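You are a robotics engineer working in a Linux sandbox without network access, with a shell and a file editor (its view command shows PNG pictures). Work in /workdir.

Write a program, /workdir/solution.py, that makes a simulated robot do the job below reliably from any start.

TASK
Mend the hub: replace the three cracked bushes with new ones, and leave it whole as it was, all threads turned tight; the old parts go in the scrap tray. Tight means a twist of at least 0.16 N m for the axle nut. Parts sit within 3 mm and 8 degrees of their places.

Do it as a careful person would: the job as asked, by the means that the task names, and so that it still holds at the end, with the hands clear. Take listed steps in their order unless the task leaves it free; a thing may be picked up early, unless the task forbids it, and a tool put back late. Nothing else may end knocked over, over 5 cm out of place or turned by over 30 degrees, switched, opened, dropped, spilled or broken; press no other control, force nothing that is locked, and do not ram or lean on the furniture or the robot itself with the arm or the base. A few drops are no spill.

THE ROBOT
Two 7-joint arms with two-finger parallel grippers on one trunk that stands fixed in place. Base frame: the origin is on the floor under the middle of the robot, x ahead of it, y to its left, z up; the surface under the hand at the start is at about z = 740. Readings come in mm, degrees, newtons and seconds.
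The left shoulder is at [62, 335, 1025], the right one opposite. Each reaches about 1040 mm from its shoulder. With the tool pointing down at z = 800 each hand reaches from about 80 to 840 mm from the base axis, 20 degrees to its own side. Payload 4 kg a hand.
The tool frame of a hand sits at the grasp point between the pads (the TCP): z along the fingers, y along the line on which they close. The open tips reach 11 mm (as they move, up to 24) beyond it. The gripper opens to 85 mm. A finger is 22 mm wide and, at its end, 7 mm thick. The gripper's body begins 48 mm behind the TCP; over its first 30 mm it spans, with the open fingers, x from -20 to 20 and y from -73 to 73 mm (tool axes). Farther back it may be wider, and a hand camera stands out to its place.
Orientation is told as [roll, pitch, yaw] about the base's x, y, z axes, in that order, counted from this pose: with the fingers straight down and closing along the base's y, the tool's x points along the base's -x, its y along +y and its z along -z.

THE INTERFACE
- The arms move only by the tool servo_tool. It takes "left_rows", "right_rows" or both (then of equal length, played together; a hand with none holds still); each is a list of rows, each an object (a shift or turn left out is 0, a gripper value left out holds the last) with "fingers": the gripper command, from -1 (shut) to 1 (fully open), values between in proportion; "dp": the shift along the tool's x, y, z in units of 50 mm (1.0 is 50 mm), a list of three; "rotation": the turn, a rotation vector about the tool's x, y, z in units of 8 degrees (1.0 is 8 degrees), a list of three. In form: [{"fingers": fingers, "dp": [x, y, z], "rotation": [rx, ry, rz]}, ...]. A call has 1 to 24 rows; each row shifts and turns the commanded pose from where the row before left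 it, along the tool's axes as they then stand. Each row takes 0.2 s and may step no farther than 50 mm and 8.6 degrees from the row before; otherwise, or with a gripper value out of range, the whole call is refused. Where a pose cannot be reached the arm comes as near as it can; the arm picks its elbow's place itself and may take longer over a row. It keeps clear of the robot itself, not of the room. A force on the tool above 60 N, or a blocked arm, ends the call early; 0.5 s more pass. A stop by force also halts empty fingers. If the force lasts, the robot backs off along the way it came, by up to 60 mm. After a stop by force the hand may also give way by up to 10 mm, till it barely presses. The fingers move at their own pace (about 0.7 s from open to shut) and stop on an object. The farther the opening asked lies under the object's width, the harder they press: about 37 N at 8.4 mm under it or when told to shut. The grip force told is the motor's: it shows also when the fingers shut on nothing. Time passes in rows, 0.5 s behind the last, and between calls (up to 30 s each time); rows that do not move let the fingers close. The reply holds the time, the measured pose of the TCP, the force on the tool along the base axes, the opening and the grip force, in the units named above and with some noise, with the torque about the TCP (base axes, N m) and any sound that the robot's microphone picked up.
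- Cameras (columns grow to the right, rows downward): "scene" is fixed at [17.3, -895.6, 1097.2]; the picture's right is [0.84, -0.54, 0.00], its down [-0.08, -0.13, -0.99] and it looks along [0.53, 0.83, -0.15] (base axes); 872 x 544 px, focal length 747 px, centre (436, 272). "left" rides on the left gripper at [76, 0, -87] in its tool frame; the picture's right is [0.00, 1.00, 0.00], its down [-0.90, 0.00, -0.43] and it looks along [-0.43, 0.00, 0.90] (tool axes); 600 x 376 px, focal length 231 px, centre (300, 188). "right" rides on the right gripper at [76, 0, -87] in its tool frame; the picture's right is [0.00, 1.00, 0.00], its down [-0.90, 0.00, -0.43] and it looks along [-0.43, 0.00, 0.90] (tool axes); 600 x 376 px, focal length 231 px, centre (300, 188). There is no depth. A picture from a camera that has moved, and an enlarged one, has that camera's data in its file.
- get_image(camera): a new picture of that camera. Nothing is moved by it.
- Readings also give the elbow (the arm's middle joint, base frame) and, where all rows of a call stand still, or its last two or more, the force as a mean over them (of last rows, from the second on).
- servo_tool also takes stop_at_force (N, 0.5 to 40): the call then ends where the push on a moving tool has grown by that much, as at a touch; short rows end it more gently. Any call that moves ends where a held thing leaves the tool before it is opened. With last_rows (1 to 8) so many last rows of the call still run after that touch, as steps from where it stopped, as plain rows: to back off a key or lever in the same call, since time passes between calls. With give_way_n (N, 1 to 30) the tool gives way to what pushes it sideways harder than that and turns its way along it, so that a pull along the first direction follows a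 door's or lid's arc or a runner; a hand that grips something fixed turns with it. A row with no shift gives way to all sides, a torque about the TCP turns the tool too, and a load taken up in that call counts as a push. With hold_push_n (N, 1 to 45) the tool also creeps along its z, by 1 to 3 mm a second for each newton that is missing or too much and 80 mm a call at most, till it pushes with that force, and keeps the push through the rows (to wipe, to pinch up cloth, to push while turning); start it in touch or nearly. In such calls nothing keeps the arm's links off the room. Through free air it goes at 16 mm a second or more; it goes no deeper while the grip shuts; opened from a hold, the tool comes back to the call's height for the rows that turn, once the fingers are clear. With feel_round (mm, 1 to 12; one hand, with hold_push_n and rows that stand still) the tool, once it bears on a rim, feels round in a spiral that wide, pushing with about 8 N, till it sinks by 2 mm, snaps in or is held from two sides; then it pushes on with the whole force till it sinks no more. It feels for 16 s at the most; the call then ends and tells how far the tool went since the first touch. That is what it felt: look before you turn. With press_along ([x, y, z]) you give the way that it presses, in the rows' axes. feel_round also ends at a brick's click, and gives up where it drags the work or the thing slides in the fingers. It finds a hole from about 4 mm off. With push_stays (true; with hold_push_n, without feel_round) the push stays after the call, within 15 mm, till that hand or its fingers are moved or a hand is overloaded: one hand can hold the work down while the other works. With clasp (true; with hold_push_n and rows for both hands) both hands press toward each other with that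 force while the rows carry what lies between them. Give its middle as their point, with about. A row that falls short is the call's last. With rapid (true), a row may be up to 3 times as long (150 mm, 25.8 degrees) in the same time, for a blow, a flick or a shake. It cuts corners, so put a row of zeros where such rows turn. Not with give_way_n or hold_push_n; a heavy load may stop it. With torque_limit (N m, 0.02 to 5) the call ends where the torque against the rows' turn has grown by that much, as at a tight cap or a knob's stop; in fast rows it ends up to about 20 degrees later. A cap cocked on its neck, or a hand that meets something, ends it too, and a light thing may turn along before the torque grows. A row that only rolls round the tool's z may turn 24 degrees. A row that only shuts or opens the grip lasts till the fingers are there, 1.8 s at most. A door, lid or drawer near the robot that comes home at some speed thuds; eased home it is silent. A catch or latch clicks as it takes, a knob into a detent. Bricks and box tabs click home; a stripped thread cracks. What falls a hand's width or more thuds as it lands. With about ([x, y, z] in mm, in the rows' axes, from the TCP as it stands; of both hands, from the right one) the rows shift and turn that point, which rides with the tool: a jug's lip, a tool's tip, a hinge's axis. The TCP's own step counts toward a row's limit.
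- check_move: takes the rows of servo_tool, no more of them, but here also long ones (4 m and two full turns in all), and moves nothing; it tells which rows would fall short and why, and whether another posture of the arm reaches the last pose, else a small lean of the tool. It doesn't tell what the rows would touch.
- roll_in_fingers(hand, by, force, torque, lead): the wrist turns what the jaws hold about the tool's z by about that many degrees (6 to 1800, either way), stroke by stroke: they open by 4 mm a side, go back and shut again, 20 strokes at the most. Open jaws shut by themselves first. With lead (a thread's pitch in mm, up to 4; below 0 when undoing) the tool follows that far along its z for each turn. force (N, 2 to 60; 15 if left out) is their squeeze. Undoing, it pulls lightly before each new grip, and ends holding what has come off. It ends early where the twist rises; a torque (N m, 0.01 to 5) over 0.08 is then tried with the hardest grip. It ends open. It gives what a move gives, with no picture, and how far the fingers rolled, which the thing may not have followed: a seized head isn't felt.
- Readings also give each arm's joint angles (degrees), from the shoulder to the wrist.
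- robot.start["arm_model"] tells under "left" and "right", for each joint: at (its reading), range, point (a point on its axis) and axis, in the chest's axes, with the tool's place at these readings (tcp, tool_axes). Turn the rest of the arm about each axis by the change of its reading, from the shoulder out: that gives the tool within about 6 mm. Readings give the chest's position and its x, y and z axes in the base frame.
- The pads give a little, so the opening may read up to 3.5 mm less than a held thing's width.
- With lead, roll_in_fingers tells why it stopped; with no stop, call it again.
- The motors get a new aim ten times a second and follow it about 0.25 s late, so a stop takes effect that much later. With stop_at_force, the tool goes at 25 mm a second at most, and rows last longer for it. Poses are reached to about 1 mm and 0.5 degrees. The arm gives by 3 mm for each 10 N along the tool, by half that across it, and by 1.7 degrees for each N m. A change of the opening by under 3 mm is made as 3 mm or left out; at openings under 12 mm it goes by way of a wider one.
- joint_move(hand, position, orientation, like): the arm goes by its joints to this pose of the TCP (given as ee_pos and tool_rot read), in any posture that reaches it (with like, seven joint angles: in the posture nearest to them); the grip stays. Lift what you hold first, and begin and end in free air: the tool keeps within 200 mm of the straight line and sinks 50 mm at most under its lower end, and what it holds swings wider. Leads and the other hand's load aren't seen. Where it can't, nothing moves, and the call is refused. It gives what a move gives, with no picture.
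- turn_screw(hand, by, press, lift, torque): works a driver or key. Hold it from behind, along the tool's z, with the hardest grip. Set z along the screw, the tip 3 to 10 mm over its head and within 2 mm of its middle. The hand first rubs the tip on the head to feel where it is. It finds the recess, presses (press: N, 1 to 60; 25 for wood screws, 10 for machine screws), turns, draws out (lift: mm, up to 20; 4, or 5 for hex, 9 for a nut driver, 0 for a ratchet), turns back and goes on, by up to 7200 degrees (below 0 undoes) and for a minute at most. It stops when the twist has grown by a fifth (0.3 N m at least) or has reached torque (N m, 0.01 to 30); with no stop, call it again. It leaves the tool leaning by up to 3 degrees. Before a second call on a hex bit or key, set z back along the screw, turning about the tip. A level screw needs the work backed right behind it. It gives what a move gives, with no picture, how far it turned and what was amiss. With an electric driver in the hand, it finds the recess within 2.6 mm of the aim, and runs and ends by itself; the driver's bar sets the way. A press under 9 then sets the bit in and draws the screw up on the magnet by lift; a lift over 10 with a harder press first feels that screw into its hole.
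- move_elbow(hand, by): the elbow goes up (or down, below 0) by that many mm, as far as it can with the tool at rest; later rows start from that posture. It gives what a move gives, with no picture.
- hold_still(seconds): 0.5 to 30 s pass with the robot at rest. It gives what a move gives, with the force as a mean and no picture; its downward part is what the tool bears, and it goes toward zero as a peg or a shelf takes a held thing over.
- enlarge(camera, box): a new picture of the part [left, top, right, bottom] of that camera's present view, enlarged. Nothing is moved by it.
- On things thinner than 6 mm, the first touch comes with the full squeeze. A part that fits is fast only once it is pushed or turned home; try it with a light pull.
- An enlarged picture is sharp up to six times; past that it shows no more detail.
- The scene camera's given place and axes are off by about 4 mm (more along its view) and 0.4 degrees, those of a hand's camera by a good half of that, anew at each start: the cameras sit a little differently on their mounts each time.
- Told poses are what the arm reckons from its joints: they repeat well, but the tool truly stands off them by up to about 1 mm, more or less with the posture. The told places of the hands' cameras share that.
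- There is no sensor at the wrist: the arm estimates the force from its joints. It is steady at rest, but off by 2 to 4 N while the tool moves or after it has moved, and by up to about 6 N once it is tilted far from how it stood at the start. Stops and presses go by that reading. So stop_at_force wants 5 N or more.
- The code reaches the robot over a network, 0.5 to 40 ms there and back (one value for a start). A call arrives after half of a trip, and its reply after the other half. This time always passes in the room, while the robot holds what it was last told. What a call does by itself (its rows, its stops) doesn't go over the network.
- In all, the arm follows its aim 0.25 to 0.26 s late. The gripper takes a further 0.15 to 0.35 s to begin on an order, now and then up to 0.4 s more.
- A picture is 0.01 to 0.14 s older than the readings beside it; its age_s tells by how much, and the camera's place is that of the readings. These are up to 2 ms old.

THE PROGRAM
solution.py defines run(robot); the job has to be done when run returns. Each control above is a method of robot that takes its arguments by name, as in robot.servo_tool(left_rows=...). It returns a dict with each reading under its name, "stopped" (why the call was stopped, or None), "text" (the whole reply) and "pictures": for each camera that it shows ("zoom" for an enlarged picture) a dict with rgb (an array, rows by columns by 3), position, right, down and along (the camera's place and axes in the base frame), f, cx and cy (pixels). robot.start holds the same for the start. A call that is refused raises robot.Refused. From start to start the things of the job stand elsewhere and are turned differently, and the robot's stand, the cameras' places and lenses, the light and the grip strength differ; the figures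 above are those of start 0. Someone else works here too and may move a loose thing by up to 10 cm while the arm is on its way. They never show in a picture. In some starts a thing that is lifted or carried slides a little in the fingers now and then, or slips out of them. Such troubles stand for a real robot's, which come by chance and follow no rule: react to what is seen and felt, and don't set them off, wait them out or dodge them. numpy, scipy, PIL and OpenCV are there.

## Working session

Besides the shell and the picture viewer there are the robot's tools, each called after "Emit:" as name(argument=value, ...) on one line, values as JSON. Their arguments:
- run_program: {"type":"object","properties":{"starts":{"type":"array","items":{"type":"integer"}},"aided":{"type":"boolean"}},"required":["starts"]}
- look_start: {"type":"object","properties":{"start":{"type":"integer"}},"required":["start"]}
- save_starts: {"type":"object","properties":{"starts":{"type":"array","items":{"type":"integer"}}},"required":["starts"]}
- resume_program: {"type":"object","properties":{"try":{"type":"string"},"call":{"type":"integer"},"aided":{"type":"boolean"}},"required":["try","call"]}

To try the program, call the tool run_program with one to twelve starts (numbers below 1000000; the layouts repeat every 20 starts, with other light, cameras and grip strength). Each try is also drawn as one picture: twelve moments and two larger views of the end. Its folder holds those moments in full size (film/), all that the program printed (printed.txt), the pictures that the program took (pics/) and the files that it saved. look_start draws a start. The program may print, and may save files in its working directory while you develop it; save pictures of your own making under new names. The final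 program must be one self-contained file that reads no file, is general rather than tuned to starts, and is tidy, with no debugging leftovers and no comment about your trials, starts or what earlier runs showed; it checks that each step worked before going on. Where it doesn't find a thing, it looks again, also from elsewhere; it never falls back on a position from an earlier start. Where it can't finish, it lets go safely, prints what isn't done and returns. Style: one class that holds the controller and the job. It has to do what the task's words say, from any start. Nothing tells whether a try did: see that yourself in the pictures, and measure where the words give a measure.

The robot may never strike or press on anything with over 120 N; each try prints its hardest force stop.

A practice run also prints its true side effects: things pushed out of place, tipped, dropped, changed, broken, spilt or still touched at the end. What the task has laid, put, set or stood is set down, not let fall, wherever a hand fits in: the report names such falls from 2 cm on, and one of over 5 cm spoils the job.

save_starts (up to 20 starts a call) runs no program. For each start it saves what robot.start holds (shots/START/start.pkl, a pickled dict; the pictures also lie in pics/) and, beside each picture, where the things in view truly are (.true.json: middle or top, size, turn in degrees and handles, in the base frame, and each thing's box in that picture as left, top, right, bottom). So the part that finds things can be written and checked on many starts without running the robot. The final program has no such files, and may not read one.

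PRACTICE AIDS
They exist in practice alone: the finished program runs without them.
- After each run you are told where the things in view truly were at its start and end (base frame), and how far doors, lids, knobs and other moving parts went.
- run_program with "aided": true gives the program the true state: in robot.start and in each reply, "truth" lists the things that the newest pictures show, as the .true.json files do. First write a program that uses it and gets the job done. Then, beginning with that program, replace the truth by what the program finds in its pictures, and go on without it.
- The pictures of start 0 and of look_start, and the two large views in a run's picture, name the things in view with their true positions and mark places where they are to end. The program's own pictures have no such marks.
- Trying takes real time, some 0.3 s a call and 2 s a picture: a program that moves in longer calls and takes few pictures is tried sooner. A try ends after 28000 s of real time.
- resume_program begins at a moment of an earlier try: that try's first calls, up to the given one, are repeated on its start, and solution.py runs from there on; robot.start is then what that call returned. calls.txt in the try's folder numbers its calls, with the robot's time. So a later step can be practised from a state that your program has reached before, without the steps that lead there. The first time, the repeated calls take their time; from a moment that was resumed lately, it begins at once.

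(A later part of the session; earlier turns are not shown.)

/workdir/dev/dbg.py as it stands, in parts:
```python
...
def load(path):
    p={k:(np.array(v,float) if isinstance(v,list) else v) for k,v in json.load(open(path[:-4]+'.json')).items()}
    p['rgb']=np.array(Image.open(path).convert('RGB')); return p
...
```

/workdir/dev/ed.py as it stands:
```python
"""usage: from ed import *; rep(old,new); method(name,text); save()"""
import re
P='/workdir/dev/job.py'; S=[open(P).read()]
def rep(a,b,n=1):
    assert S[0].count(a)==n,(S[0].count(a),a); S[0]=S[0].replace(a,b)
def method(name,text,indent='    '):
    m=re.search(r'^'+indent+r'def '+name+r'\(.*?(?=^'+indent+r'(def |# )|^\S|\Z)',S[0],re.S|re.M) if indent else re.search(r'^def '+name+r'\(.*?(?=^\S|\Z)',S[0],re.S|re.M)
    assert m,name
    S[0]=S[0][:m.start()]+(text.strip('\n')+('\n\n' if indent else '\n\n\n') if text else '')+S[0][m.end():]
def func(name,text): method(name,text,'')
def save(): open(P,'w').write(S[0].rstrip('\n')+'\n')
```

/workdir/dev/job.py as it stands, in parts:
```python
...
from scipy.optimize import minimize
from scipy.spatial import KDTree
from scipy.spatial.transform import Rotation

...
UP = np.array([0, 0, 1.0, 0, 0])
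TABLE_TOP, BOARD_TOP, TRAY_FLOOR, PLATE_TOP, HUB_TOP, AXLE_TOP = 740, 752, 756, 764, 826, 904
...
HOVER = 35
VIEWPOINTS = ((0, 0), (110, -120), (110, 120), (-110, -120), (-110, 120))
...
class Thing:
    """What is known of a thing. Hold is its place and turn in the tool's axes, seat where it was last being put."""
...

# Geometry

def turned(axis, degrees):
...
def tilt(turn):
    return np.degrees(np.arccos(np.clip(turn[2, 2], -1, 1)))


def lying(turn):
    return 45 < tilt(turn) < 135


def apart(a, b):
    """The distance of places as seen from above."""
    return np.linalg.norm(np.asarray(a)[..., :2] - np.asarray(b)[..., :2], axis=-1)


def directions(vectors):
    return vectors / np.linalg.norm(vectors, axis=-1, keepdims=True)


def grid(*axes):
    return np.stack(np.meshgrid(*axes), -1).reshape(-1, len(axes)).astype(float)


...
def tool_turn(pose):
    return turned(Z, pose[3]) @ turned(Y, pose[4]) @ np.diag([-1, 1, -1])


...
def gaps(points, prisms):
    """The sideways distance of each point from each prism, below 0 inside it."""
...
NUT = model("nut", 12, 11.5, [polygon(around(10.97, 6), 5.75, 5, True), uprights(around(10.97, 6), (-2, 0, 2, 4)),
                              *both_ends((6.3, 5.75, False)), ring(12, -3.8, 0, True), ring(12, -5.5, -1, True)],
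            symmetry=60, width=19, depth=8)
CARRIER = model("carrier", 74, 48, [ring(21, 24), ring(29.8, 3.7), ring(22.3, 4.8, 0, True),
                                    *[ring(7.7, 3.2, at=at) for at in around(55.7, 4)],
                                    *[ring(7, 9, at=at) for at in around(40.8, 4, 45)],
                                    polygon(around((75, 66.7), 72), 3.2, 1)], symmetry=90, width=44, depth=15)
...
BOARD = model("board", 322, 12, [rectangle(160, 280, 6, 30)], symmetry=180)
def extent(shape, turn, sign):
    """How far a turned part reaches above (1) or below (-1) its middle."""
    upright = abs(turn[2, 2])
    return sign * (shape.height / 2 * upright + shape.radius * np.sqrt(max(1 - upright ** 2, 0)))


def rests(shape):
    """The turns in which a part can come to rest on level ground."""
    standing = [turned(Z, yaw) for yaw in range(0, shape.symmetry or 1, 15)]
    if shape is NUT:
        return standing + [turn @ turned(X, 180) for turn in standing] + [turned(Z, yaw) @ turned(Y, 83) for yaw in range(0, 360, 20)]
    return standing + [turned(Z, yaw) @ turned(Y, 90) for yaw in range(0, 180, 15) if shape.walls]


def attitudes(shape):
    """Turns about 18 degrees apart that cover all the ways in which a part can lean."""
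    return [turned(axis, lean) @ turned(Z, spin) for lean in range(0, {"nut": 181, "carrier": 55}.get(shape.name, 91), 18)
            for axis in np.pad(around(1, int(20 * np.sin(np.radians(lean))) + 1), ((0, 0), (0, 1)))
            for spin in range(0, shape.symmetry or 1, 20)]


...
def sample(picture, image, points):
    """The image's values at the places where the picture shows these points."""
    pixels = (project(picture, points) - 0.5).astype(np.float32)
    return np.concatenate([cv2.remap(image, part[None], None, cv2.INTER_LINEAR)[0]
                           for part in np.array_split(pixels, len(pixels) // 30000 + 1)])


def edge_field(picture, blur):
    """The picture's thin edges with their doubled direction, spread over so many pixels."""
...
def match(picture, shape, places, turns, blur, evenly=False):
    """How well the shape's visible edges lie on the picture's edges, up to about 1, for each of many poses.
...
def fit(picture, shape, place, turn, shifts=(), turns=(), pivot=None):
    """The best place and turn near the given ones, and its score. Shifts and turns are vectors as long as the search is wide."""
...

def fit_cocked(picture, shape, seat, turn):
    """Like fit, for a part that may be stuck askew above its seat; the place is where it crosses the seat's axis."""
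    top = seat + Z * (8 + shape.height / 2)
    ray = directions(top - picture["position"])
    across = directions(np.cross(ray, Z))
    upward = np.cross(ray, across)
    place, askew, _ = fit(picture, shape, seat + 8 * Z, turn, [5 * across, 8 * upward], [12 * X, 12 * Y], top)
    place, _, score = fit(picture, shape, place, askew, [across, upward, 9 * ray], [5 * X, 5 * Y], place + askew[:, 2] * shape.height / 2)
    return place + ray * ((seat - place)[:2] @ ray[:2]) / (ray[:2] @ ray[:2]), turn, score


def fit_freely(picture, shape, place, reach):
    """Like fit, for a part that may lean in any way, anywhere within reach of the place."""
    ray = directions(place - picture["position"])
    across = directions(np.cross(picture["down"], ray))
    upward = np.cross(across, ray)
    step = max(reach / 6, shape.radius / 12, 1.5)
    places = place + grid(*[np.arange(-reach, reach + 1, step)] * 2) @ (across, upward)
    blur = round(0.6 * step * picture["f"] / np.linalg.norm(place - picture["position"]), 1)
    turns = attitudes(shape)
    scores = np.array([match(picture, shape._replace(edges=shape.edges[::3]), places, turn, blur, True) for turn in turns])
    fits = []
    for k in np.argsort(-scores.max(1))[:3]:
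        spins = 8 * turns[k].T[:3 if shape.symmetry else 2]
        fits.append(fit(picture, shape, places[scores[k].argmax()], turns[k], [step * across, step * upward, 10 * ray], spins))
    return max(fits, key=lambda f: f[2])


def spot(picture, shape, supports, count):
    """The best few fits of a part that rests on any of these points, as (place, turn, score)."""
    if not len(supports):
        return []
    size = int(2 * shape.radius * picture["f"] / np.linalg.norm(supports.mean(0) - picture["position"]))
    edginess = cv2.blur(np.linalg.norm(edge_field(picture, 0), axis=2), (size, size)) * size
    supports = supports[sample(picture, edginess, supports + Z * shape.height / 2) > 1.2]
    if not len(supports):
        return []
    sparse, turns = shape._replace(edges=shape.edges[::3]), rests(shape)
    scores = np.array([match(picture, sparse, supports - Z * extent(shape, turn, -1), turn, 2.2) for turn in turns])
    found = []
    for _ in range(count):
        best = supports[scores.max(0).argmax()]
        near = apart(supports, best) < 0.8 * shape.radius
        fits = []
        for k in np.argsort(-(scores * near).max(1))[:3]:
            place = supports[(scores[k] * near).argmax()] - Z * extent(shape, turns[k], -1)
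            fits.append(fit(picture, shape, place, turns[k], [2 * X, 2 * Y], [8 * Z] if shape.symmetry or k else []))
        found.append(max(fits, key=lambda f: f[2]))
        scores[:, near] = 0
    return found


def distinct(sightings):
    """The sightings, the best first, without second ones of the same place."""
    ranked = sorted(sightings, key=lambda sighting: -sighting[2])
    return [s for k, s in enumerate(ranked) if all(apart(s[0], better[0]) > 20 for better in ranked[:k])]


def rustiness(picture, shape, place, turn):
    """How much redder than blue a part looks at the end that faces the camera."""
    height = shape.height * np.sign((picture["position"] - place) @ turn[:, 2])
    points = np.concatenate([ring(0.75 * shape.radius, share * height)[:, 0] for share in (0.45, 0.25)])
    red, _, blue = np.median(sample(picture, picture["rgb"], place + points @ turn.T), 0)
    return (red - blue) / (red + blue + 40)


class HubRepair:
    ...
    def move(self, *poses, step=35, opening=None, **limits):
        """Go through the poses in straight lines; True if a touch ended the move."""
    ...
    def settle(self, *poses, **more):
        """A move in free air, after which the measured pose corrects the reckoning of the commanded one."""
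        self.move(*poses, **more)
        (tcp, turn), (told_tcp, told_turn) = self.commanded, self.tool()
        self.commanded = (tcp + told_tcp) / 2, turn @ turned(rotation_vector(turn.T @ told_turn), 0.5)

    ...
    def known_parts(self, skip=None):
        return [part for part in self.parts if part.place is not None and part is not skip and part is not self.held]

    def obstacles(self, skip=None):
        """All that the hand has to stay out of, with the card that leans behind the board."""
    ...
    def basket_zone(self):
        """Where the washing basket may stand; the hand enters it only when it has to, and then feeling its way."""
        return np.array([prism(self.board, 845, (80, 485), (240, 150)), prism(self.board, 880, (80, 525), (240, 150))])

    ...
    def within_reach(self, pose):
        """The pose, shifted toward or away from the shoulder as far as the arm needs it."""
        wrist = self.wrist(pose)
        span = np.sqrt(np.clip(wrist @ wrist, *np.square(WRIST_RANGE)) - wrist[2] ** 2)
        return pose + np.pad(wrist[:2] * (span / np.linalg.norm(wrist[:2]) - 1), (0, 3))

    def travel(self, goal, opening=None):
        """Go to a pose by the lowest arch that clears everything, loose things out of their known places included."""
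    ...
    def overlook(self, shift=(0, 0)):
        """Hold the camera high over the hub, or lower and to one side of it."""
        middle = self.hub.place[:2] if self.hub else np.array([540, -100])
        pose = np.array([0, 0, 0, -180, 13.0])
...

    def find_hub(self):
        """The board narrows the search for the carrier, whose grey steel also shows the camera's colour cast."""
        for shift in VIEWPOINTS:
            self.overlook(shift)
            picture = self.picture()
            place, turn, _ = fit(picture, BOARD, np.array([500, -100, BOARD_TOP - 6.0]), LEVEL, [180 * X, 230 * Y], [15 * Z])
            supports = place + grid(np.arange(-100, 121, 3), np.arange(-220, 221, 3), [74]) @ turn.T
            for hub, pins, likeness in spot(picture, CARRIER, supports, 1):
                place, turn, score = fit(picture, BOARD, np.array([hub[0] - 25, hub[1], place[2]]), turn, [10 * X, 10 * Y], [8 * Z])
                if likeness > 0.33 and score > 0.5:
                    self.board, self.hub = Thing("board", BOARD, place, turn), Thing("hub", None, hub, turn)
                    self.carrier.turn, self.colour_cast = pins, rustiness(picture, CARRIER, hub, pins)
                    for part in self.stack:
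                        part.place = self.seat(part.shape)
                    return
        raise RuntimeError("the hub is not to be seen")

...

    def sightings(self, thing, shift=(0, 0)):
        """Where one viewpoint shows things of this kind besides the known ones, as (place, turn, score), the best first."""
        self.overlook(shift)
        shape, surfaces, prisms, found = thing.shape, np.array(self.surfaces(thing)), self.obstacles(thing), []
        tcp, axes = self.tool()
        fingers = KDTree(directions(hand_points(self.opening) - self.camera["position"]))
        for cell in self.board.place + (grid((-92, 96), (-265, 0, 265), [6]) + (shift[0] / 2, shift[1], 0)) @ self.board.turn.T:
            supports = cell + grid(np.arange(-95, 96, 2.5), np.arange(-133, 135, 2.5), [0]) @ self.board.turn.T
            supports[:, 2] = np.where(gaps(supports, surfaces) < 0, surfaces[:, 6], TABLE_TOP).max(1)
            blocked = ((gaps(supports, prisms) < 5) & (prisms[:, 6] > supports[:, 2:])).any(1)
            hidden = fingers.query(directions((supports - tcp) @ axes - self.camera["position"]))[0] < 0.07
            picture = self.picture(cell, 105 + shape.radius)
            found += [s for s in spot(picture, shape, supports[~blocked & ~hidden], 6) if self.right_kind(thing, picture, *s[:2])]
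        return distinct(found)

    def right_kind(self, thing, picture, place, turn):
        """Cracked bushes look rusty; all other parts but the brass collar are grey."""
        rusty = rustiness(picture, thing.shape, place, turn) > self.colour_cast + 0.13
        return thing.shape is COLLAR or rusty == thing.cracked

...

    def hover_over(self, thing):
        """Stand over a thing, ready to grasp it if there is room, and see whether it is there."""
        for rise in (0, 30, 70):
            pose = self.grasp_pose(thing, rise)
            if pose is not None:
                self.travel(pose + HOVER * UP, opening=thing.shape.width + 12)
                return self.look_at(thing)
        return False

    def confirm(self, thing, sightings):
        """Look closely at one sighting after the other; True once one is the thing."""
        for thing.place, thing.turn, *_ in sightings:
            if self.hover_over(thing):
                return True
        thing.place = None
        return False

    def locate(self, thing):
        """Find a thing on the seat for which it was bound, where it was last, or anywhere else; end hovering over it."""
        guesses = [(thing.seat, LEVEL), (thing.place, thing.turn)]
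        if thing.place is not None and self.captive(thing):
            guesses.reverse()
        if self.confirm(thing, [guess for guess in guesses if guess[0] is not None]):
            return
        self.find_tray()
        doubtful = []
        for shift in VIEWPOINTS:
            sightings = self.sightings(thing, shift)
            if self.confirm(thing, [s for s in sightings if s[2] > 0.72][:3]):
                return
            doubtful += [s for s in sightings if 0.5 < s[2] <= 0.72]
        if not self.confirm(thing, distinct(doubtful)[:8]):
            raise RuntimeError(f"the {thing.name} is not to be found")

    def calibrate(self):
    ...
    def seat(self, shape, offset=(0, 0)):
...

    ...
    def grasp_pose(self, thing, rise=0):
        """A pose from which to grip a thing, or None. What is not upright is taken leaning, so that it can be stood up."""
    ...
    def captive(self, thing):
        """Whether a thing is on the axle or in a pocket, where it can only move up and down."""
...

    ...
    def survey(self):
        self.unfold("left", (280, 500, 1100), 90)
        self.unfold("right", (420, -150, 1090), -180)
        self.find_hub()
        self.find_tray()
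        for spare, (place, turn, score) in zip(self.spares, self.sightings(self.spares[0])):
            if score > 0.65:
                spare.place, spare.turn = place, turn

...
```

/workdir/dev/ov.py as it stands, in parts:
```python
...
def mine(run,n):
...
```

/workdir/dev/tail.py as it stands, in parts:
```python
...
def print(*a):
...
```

View /workdir/v/a.png

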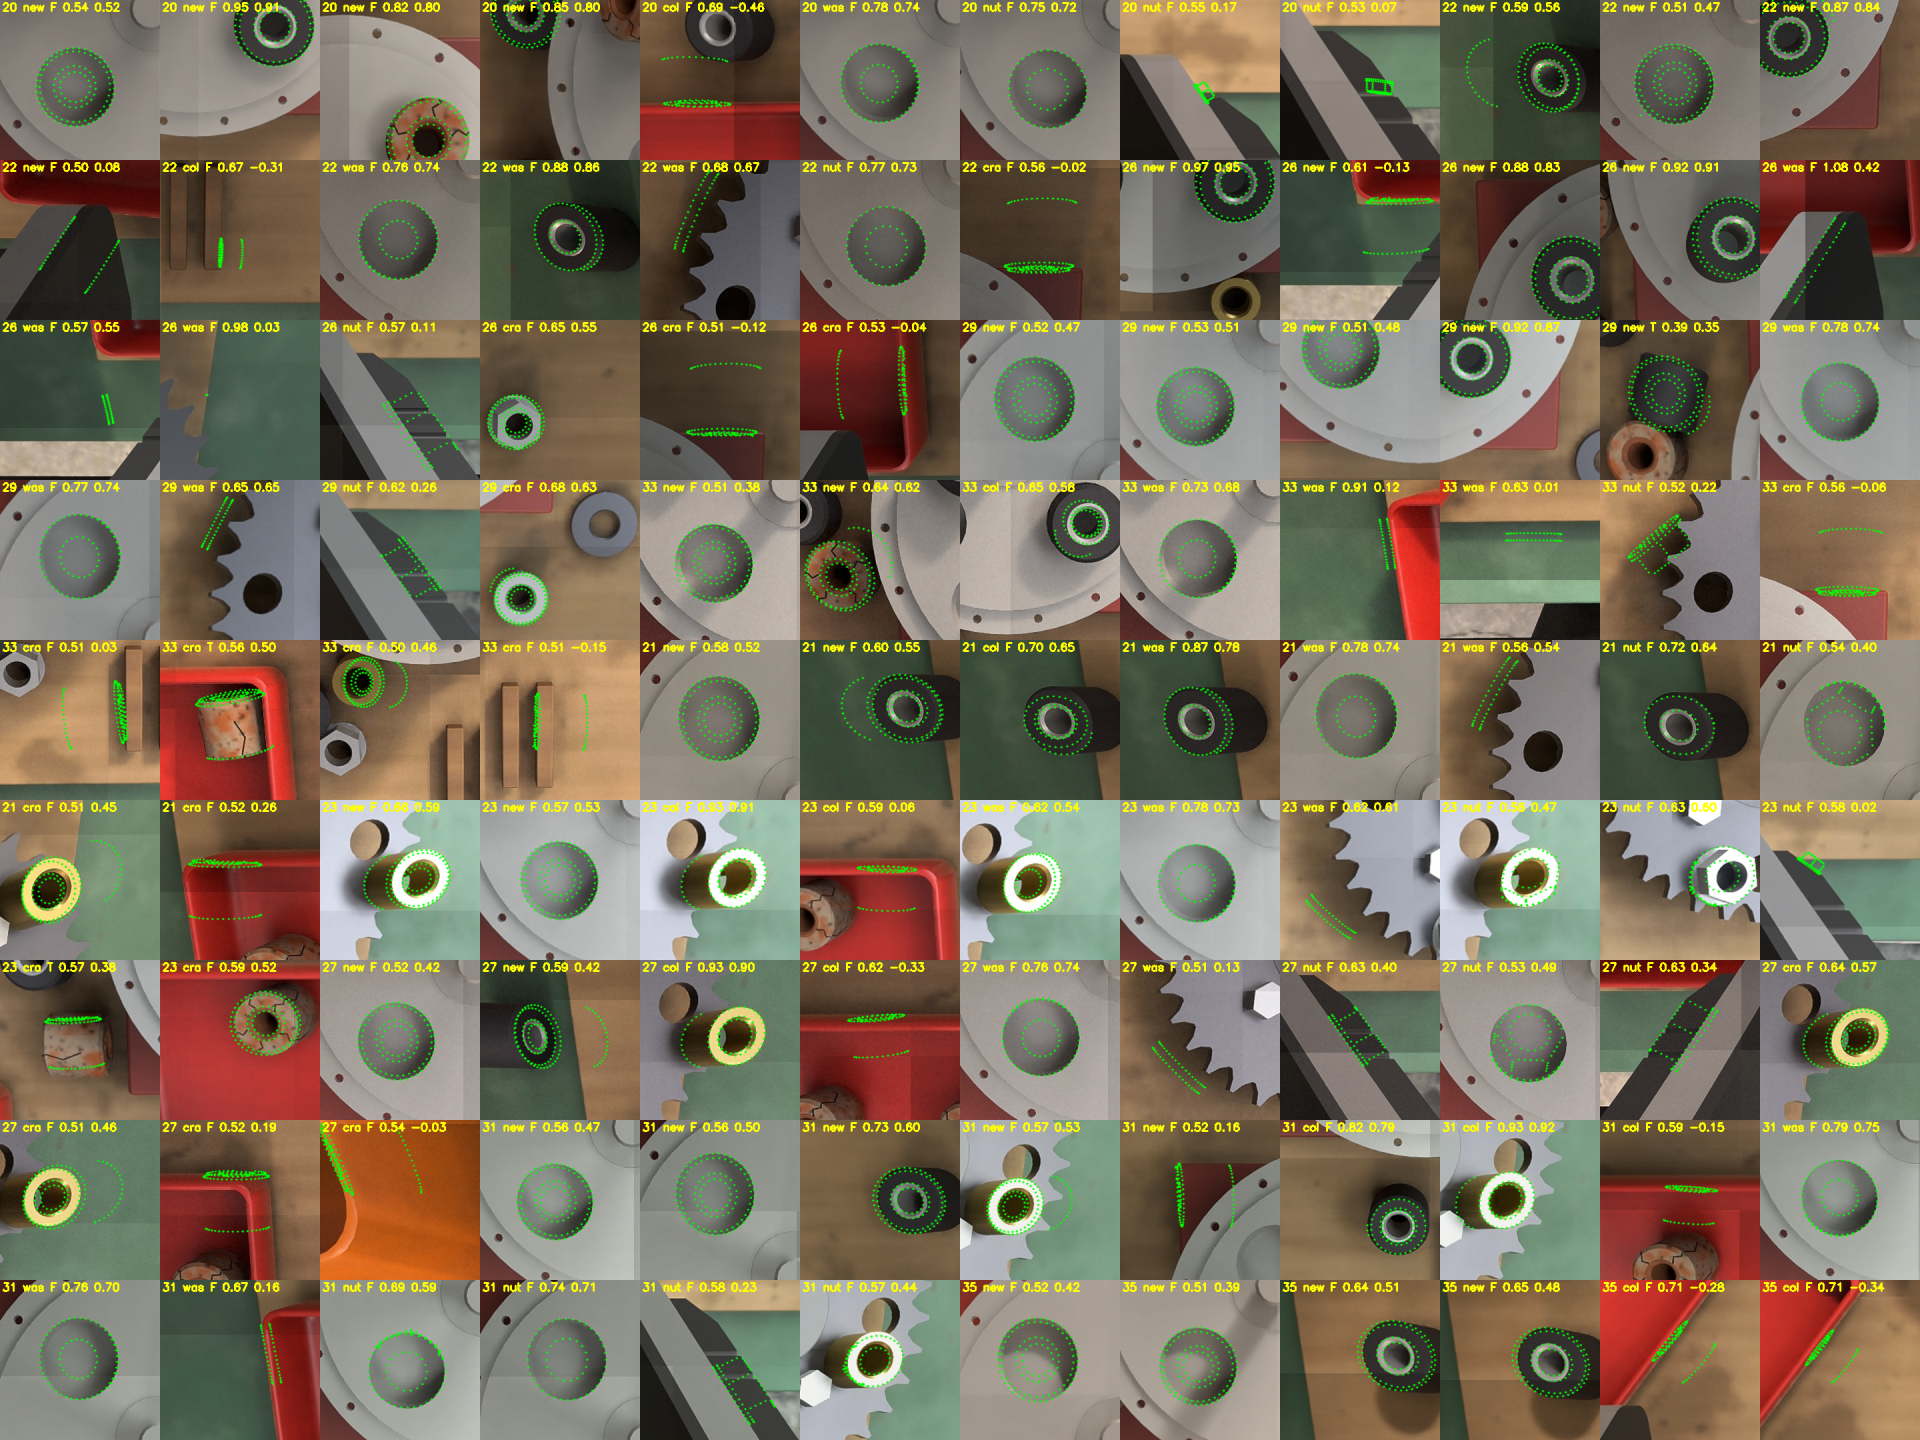

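```bash
cd /workdir/dev && cat > e3.py <<'EOF'
from ed import *
rep('from scipy.spatial import KDTree\n','')
func('fit_cocked','')
func('fit_freely','''
def fit_freely(picture, shape, place, reach):
    """Like fit, for a part that may lean in any way, anywhere within reach of the place."""
    ray = directions(place - picture["position"])
    across = directions(np.cross(picture["down"], ray))
    upward = np.cross(across, ray)
    step = max(shape.radius / 12, 1.5)
    places = place + grid(*[np.arange(-reach, reach + 1, step)] * 2) @ (across, upward)
    blur = round(0.6 * step * picture["f"] / np.linalg.norm(place - picture["position"]), 1)
    turns, best = attitudes(shape), (place, LEVEL, 0)
    scores = np.array([match(picture, shape._replace(edges=shape.edges[::3]), places, turn, blur, True) for turn in turns])
    for k in np.argsort(-scores.max(1))[:8]:
        spins = 8 * turns[k].T[:3 if shape.symmetry else 2]
        found, turn, _ = fit(picture, shape, places[scores[k].argmax()], turns[k], [step * across, step * upward, 10 * ray], spins)
        score = match(picture, shape, found, turn, 1.5, True)[0]
        if score > best[2] and np.linalg.norm(found - place) < reach + 14:
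            best = found, turn, score
    return best
''')
func('spot','''
def spot(picture, shape, supports, count):
    """The likeliest few poses of a part that rests on any of these points, roughly, as (place, turn, score)."""
    turns, found = rests(shape), []
    sparse = shape._replace(edges=shape.edges[::3])
    scores = np.array([match(picture, sparse, supports - Z * extent(shape, turn, -1), turn, 2.2, True) for turn in turns])
    for _ in range(count):
        k, best = np.unravel_index(scores.argmax(), scores.shape)
        found.append((supports[best] - Z * extent(shape, turns[k], -1), turns[k], scores[k, best]))
        scores[:, apart(supports, supports[best]) < 1.2 * shape.radius] = 0
    return found


def has_edges(picture, points, radius):
    """Whether the picture shows any amount of edges within this radius of each point."""
    size = int(2 * radius * picture["f"] / np.linalg.norm(points.mean(0) - picture["position"]))
    return sample(picture, cv2.blur(np.linalg.norm(edge_field(picture, 0), axis=2), (size, size)) * size, points) > 1.2
''')
rep('''            for hub, pins, likeness in spot(picture, CARRIER, supports, 1):
                place, turn, score = fit(picture, BOARD, np.array([hub[0] - 25, hub[1], place[2]]), turn, [10 * X, 10 * Y], [8 * Z])
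                if likeness > 0.33 and score > 0.5:
                    self.board, self.hub = Thing("board", BOARD, place, turn), Thing("hub", None, hub, turn)
                    self.carrier.turn, self.colour_cast = pins, rustiness(picture, CARRIER, hub, pins)
                    for part in self.stack:
                        part.place = self.seat(part.shape)
                    return
''','''            hub, pins, likeness = fit(picture, CARRIER, *spot(picture, CARRIER, supports, 1)[0][:2], [2 * X, 2 * Y], [45 * Z])
            place, turn, score = fit(picture, BOARD, np.array([hub[0] - 25, hub[1], place[2]]), turn, [10 * X, 10 * Y], [8 * Z])
            if likeness > 0.33 and score > 0.5:
                self.board, self.hub = Thing("board", BOARD, place, turn), Thing("hub", None, hub, turn)
                self.carrier.turn, self.colour_cast = pins, rustiness(picture, CARRIER, hub, pins)
                for part in self.stack:
                    part.place = self.seat(part.shape)
                return
''')
method('sightings','''
    def sightings(self, thing, shift=(0, 0)):
        """Where one viewpoint shows things of this kind besides the known ones, as (place, turn, score), the best first."""
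        self.overlook(shift)
        shape, surfaces, prisms, candidates = thing.shape, np.array(self.surfaces(thing)), self.obstacles(thing), []
        for cell in self.board.place + (grid((-92, 96), (-265, 0, 265), [6]) + (shift[0] / 2, shift[1], 0)) @ self.board.turn.T:
            picture = self.picture(cell, 105 + shape.radius)
            supports = cell + grid(np.arange(-95, 96, 2.5), np.arange(-133, 135, 2.5), [0]) @ self.board.turn.T
            supports[:, 2] = np.where(gaps(supports, surfaces) < 0, surfaces[:, 6], TABLE_TOP).max(1)
            middles = supports + Z * shape.height / 2
            in_view = has_edges(picture, middles, shape.radius)
            for distance in (0, 12, 25, 45, 70, 100):
                sight = middles + distance * directions(picture["position"] - middles)
                in_view &= ((gaps(sight, prisms) > 3) | (prisms[:, 6] < sight[:, 2:])).all(1)
            if in_view.any():
                candidates += [s for s in spot(picture, shape, supports[in_view], 6) if self.right_kind(thing, picture, *s[:2])]
        found = [self.measure(thing, place, turn) for place, turn, score in distinct(candidates)[:8] if score > 0.3]
        return distinct(filter(None, found))
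''')
method('look_at','''
    def measure(self, thing, place, turn):
        """The (place, turn, score) of a thing from an enlarged picture; None if it isn't near this place."""
        shape, reach = thing.shape, 10 + thing.shape.radius // 8
        picture = self.picture(place, 1.2 * shape.radius + reach)
        spin = [(30 if shape is NUT else 10) * Z] if shape.symmetry or lying(turn) else []
        found = fit(picture, shape, place, turn, [X, Y, reach * Z] if self.captive(place) else [reach * X, reach * Y], spin)
        score, enough = match(picture, shape, *found[:2], 1.5, True)[0], 0.42 if thing.cracked else 0.55
        if score < (enough if self.captive(place) else 0.75) or 5 < tilt(turn) % 90 < 85:
            free = fit_freely(picture, shape, place, reach)
            if free[2] > max(score, enough) + 0.08 * (free[2] < 0.9):
                found, score = free, free[2]
        crowded = any(np.linalg.norm(part.place - found[0]) < 0.6 * (shape.radius + part.shape.radius)
                      for part in self.known_parts(thing) if not self.captive(part.place) and CARRIER not in (shape, part.shape))
        if score > enough and not crowded and self.right_kind(thing, picture, *found[:2]):
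            return *found[:2], score
''')
method('hover_over','''
    def hover_over(self, thing):
        """Stand over a thing, ready to grasp it if there is room, and measure it; False if it is not there."""
        for rise in (0, 30, 70):
            pose = self.grasp_pose(thing, rise)
            if pose is not None and self.travel(pose + HOVER * UP, opening=thing.shape.width + 12):
                found = self.measure(thing, thing.place, thing.turn)
                if found:
                    thing.place, thing.turn, _ = found
                return bool(found)
        return False
''')
save()
EOF
python3 e3.py && grep -n "captive" job.py
```

```text
664:        found = fit(picture, shape, place, turn, [X, Y, reach * Z] if self.captive(place) else [reach * X, reach * Y], spin)
666:        if score < (enough if self.captive(place) else 0.75) or 5 < tilt(turn) % 90 < 85:
671:                      for part in self.known_parts(thing) if not self.captive(part.place) and CARRIER not in (shape, part.shape))
697:        if thing.place is not None and self.captive(thing):
749:                depth = min(shape.depth * (1 + (abs(lean) > 20)), shape.height + 2.5 * self.captive(thing) - 0.5)
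759:            wanted = (-30,) if axis[2] < 0 else (0,) if shape is NUT and self.captive(thing) else (0, 8, -8, 16, -16, 28, -28)
767:    def captive(self, thing):
777:        flat = thing.shape is WASHER and not self.captive(thing)
875:        if shape is not CARRIER and self.captive(self.carrier):
967:        self.bring(thing, lambda part: apart(part.place, seat) < 7 and self.captive(part) and part.place[2] < seat[2] + 2.5, deliver)
989:        if not self.captive(self.nut):
1030:        down = self.captive(self.nut) and self.nut.place[2] < SEAT_HEIGHT["nut"] + 2
```

```bash
cd /workdir/dev && cat > e4.py <<'EOF'
from ed import *
import re
S[0]=re.sub(r'self\.captive\((thing|part|self\.nut|self\.carrier)\)',r'self.captive(\1.place)',S[0])
method('captive','''
    def captive(self, place):
        """Whether a part at this place is on the axle or in a pocket, where it can only move up and down."""
        return place[2] > HUB_TOP - 5 and apart([self.hub.place, *self.pockets], place).min() < 7
''')
rep('''# Geometry
''','''class Obstructed(RuntimeError):
    """The hand has met something that it didn't know of."""


# Geometry
''')
method('hover_over','''
    def hover_over(self, thing):
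        """Stand over a thing, ready to grasp it if there is room, and measure it; False if it is not there."""
        for rise in (0, 30, 70):
            pose = self.grasp_pose(thing, rise)
            if pose is not None:
                self.travel(pose + HOVER * UP, opening=thing.shape.width + 12)
                found = self.measure(thing, thing.place, thing.turn)
                if found:
                    thing.place, thing.turn, _ = found
                return bool(found)
        return False
''')
method('confirm','''
    def confirm(self, thing, sightings):
        """Look closely at one sighting after the other; True once one is the thing."""
        for thing.place, thing.turn, *_ in sightings:
            with suppress(Obstructed):
                if self.hover_over(thing):
                    return True
        thing.place = None
        return False
''')
rep('''        doubtful = []
        for shift in VIEWPOINTS:
            sightings = self.sightings(thing, shift)
            if self.confirm(thing, [s for s in sightings if s[2] > 0.72][:3]):
                return
            doubtful += [s for s in sightings if 0.5 < s[2] <= 0.72]
        if not self.confirm(thing, distinct(doubtful)[:8]):
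            raise RuntimeError(f"the {thing.name} is not to be found")
''','''        if not any(self.confirm(thing, self.sightings(thing, shift)[:3]) for shift in VIEWPOINTS):
            raise RuntimeError(f"the {thing.name} is not to be found")
''')
method('travel','''
    def arch(self, goal, opening):
        """The lowest way to over a pose that clears everything, loose things out of their known places included."""
        change = np.abs(goal - self.aim)
        way = np.linspace(self.aim, goal, int(max(apart(goal, self.aim) / 28, change[3:].sum() / 6.5)) + 2)
        prisms = np.vstack([self.obstacles(), self.basket_zone()])
        outline = self.outline(max(opening or 0, self.reading["right_width"]))
        for _ in range(3):
            for k, pose in enumerate(way):
                pose[:] = self.within_reach(pose) if 0 < k < len(way) - 1 else pose
                points = pose[:3] + outline @ tool_turn(pose).T
                ground = np.where(gaps(points, prisms) < 20, prisms[:, 6], BOARD_TOP + 32).max(1)
                pose[2] += max((ground + 12 - points[:, 2]).max(), 0)
            for _ in range(len(way) ** 2):
                way[1:-1, 2] = np.maximum(way[1:-1, 2], (way[:-2, 2] + way[2:, 2]) / 2)
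        return way

    def travel(self, goal, opening=None):
        """Go to a pose: over everything if it is far, and feeling the way down to it."""
        change = np.abs(goal - self.aim)
        if change.max() < 0.1 and opening in (None, self.opening):
            return
        near = apart(goal, self.aim) < 12 and change[3:].sum() < 10
        way = [self.aim, goal + max(self.aim[2] - 12 - goal[2], 0) * UP] if near else self.arch(goal, opening)
        if way[0][2] > self.aim[2] + 3:
            self.move(way[0], opening=opening)
        self.settle(*way[1:], opening=opening)
        if way[-1][2] > goal[2] and self.move(goal, step=5, stop_at_force=10):
            self.move(way[-1])
            raise Obstructed("the hand met something on its way down")
''')
rep('''            if score > 0.65:
                spare.place''','''            if score > 0.6:
                spare.place''')
save()
EOF
python3 e4.py && cat > t14.py <<'EOF'
# close-ups of earlier runs: even score of the constrained fit, and what the free fit makes of them
import sys,glob,pickle,numpy as np,time
import job,ov
from job import *
rows=[]
for f in sorted(glob.glob('/workdir/runs/03[02]*/fits.pkl')+glob.glob('/workdir/runs/029*/fits.pkl'))[int(sys.argv[1])::2]:
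    run=f.split('/')[-2]
    for i,(n,by,name,(a,A,s),pos) in enumerate(pickle.load(open(f,'rb')).get('fits',[])):
        if by!='look_at': continue
        p=ov.mine(run,n); shape=getattr(job,name.upper())
        tr=[t for t in p['truth'] if name in t['name'] and 'centre' in t]
        t=min(tr,key=lambda t:np.linalg.norm(a-t['centre'])) if tr else {'centre':[0,0,0],'name':'-','tilt':0}
        err=np.linalg.norm(a-t['centre']); ev=match(p,shape,a,A,1.5,True)[0]
        fr=fit_freely(p,shape,a,10+shape.radius//8) if (ev<0.75 or i%5==0) else None
        rows.append((run,n,name,t['name'],a,tilt(A),err,s,ev,fr and (fr[2],fr[0]-t['centre'],tilt(fr[1]),rustiness(p,shape,*fr[:2])),t['tilt']))
    pickle.dump(rows,open(f'/tmp/rows{sys.argv[1]}.pkl','wb'))
EOF
export OMP_NUM_THREADS=1 OPENBLAS_NUM_THREADS=1; (timeout 550 python3 t14.py 0 > /tmp/a0.txt 2>&1 &) ; timeout 550 python3 t14.py 1 > /tmp/a1.txt 2>&1; sleep 20; cat /tmp/a0.txt /tmp/a1.txt; cat > t15.py <<'EOF'
import pickle,numpy as np,collections
rows=pickle.load(open('/tmp/rows0.pkl','rb'))+pickle.load(open('/tmp/rows1.pkl','rb')); print(len(rows),len({r[0] for r in rows}))
G=collections.defaultdict(list)
for r in rows:
    run,n,name,tn,a,tl,err,s,ev,fr,tt=r
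    G[(err<4,tn if err<4 else name,'high' if a[2]>815 else 'low','lying' if 45<tl<135 else '')].append(r)
for k,v in sorted(G.items()):
    ev=np.array([r[8] for r in v]); fr=[r for r in v if r[9]]
    gain=np.array([r[9][0]-r[8] for r in fr] or [0]); fs=np.array([r[9][0] for r in fr] or [0])
    print(k,len(v),'even',np.round(np.percentile(ev,[0,10,50,100]),2),'free',np.round(np.percentile(fs,[0,50,100]),2),'gain',np.round(np.percentile(gain,[50,90,100]),2))
for r in rows:
    if r[9] and (r[6]>=4 and max(r[8],r[9][0])>0.45 or r[6]<4 and r[9][0]-r[8]>0.08): print(r[0],r[1],r[2],r[3],np.round(r[4]),f'err {r[6]:.0f} ev {r[8]:.2f} free {r[9][0]:.2f}',np.round(r[9][1]),f'tilt {r[9][2]:.0f} true {r[10]} rust {r[9][3]:.2f}')
EOF
python3 t15.py
```

```text
869 25
(np.False_, 'bush', 'high', '') 3 even [0.26 0.26 0.28 0.29] free [0.32 0.69 0.8 ] gain [0.41 0.52 0.55]
(np.False_, 'bush', 'low', '') 5 even [-0.01 -0.    0.02  0.78] free [0.06 0.1  0.86] gain [0.09 0.44 0.58]
(np.False_, 'carrier', 'high', '') 1 even [0.22 0.22 0.22 0.22] free [0.26 0.26 0.26] gain [0.04 0.04 0.04]
(np.False_, 'carrier', 'low', '') 2 even [0.08 0.08 0.09 0.09] free [0. 0. 0.] gain [-0.09 -0.08 -0.08]
(np.False_, 'collar', 'high', '') 5 even [0.01 0.02 0.09 0.13] free [0.24 0.26 0.33] gain [0.2  0.23 0.25]
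(np.False_, 'collar', 'low', '') 1 even [0.07 0.07 0.07 0.07] free [0.23 0.23 0.23] gain [0.17 0.17 0.17]
(np.False_, 'collar', 'low', 'lying') 17 even [-0.11  0.02  0.11  0.19] free [0.05 0.25 0.53] gain [0.2  0.3  0.37]
(np.False_, 'nut', 'high', '') 1 even [0.18 0.18 0.18 0.18] free [0.52 0.52 0.52] gain [0.34 0.34 0.34]
(np.False_, 'nut', 'low', '') 3 even [0.07 0.07 0.1  0.22] free [0.14 0.48 0.94] gain [0.39 0.65 0.72]
(np.False_, 'nut', 'low', 'lying') 3 even [0.06 0.06 0.08 0.11] free [0.13 0.22 0.27] gain [0.14 0.15 0.15]
(np.True_, 'axle collar', 'high', '') 46 even [0.48 0.53 0.6  0.66] free [0.5  0.6  0.67] gain [0.01 0.03 0.11]
(np.True_, 'axle collar', 'low', '') 47 even [0.77 0.83 0.87 0.97] free [0.88 0.96 1.02] gain [0.08 0.15 0.2 ]
(np.True_, 'axle nut', 'high', '') 68 even [0.76 0.79 0.85 0.93] free [0.76 0.81 0.89] gain [0.   0.   0.01]
(np.True_, 'axle nut', 'low', '') 47 even [0.78 0.83 0.88 0.96] free [0.64 0.89 0.97] gain [0. 0. 0.]
(np.True_, 'cracked bush', 'high', '') 72 even [0.46 0.54 0.74 0.82] free [0.36 0.64 0.76] gain [0.   0.02 0.04]
(np.True_, 'cracked bush', 'low', '') 138 even [0.73 0.77 0.81 0.9 ] free [0.75 0.82 0.87] gain [0.02 0.05 0.06]
(np.True_, 'damper bush', 'high', '') 73 even [0.28 0.61 0.8  0.9 ] free [0.4  0.58 0.85] gain [-0.05  0.04  0.42]
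(np.True_, 'damper bush', 'low', '') 113 even [0.74 0.82 0.85 0.93] free [0.77 0.89 0.93] gain [0.05 0.08 0.08]
(np.True_, 'damper bush', 'low', 'lying') 13 even [0.65 0.68 0.8  0.91] free [0.76 0.81 0.83] gain [0.09 0.14 0.16]
(np.True_, 'sprocket carrier', 'high', '') 71 even [0.68 0.7  0.73 0.78] free [0.68 0.72 0.77] gain [0.   0.   0.01]
(np.True_, 'sprocket carrier', 'low', '') 48 even [0.78 0.81 0.84 0.87] free [0.79 0.84 0.87] gain [0.   0.01 0.02]
(np.True_, 'thick washer', 'high', '') 46 even [0.65 0.71 0.77 0.88] free [0.67 0.73 0.82] gain [0.01 0.01 0.02]
(np.True_, 'thick washer', 'low', '') 46 even [0.86 0.9  0.94 0.98] free [0.93 0.98 0.99] gain [0.01 0.05 0.06]
029_start72 90 collar axle collar [ 430. -255.  760.] err 2 ev 0.86 free 0.95 [-1. -1. -1.] tilt 1 true 0 rust 0.20
029_start72 260 collar axle collar [ 430. -255.  760.] err 2 ev 0.87 free 0.97 [-2. -1. -2.] tilt 1 true 0 rust 0.23
029_start75 90 collar axle collar [ 503. -286.  760.] err 1 ev 0.79 free 0.94 [ 0. -1. -2.] tilt 1 true 0 rust 0.34
029_start75 207 bush damper bush [ 627. -123.  825.] err 10 ev 0.29 free 0.69 [-1. -3. -3.] tilt 11 true 13 rust 0.06
029_start75 209 bush damper bush [ 631. -119.  834.] err 2 ev 0.28 free 0.70 [-2. -3. -4.] tilt 11 true 13 rust 0.05
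029_start75 219 bush damper bush [ 635. -118.  839.] err 8 ev 0.26 free 0.80 [-2. -2. -3.] tilt 11 true 13 rust 0.05
029_start75 410 bush damper bush [ 468. -213.  765.] err 1 ev 0.85 free 0.93 [-1. -1. -1.] tilt 0 true 0 rust 0.06
029_start75 1358 bush damper bush [ 470. -213.  765.] err 1 ev 0.80 free 0.88 [-0. -2. -2.] tilt 0 true 0 rust 0.05
029_start77 92 collar axle collar [354. -99. 760.] err 2 ev 0.85 free 1.00 [-1.  1. -2.] tilt 1 true 0 rust 0.27
029_start77 257 collar axle collar [354. -99. 760.] err 2 ev 0.86 free 0.98 [-1.  1. -2.] tilt 1 true 0 rust 0.07
032_start101 260 collar axle collar [ 558. -245.  760.] err 1 ev 0.82 free 0.91 [-1.  1. -2.] tilt 0 true 0 rust 0.33
032_start108 92 collar axle collar [ 425. -252.  760.] err 0 ev 0.85 free 0.95 [ 1. -0. -2.] tilt 1 true 0 rust 0.28
032_start115 94 collar axle collar [ 512. -264.  760.] err 2 ev 0.88 free 0.98 [-1.  0. -2.] tilt 1 true 0 rust 0.37
032_start85 371 nut axle nut [ 355. -199.  758.] err 4 ev 0.22 free 0.94 [-1. -0.  0.] tilt 0 true 0 rust -0.01
032_start98 90 collar axle collar [ 428. -324.  760.] err 2 ev 0.81 free 1.00 [-1. -0. -2.] tilt 1 true 0 rust 0.25
032_start98 271 bush damper bush [491. 163. 754.] err 2 ev 0.70 free 0.81 [ 1.  0. -1.] tilt 90 true 90 rust 0.06
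029_start64 94 collar axle collar [ 394. -153.  760.] err 2 ev 0.85 free 0.99 [ 0.  1. -2.] tilt 1 true 0 rust 0.23
029_start64 297 collar axle collar [553. -94. 875.] err 1 ev 0.52 free 0.60 [ 0.  1. -2.] tilt 2 true 0 rust 0.29
029_start71 92 collar axle collar [355. -89. 760.] err 1 ev 0.86 free 1.00 [-0. -1. -2.] tilt 1 true 0 rust 0.18
029_start74 90 collar axle collar [ 429. -252.  760.] err 2 ev 0.85 free 1.00 [ 2. -1. -1.] tilt 1 true 0 rust 0.11
029_start74 302 collar axle collar [504. -46. 875.] err 2 ev 0.49 free 0.59 [ 1. -1. -1.] tilt 1 true 0 rust 0.25
029_start79 256 bush damper bush [430. 205. 754.] err 2 ev 0.68 free 0.76 [-1.  2. -1.] tilt 90 true 90 rust 0.12
029_start79 350 nut axle nut [312. -51. 758.] err 23 ev 0.10 free 0.48 [-2.  1. -1.] tilt 146 true 0 rust 0.05
029_start79 353 nut axle nut [ 446. -104.  913.] err 199 ev 0.18 free 0.52 [118. -38. 153.] tilt 165 true 0 rust 0.06
032_start100 259 collar axle collar [ 560. -309.  760.] err 1 ev 0.83 free 0.96 [-1.  0. -2.] tilt 1 true 0 rust 0.35
032_start104 257 collar axle collar [ 438. -301.  760.] err 1 ev 0.77 free 0.94 [ 1. -1. -3.] tilt 1 true 0 rust 0.36
032_start107 92 collar axle collar [489. -44. 760.] err 2 ev 0.87 free 0.98 [ 1.  0. -2.] tilt 1 true 0 rust 0.33
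032_start107 318 collar axle collar [489. -44. 760.] err 2 ev 0.86 free 0.94 [ 1.  1. -2.] tilt 0 true 0 rust 0.34
032_start113 224 bush damper bush [497. 220. 754.] err 4 ev 0.65 free 0.81 [0. 2. 1.] tilt 90 true 90 rust 0.10
032_start113 291 collar axle collar [330.  -5. 760.] err 0 ev 0.86 free 1.00 [-0. -0. -1.] tilt 1 true 0 rust 0.34
032_start113 407 collar axle collar [389. 155. 763.] err 140 ev 0.18 free 0.48 [ 47. 129.   2.] tilt 54 true 90 rust 0.57
032_start113 411 collar axle collar [369. 154. 767.] err 133 ev 0.17 free 0.53 [ 24. 129.  23.] tilt 51 true 90 rust 0.52
032_start119 251 bush damper bush [430. 204. 754.] err 1 ev 0.71 free 0.79 [-1.  1. -1.] tilt 90 true 90 rust 0.03
032_start95 92 collar axle collar [ 446. -339.  760.] err 1 ev 0.84 free 0.95 [ 1. -1. -2.] tilt 1 true 0 rust 0.33
032_start95 255 bush damper bush [633. 145. 765.] err 26 ev 0.28 free 0.86 [  2. -14.   1.] tilt 0 true 0 rust 0.01
```

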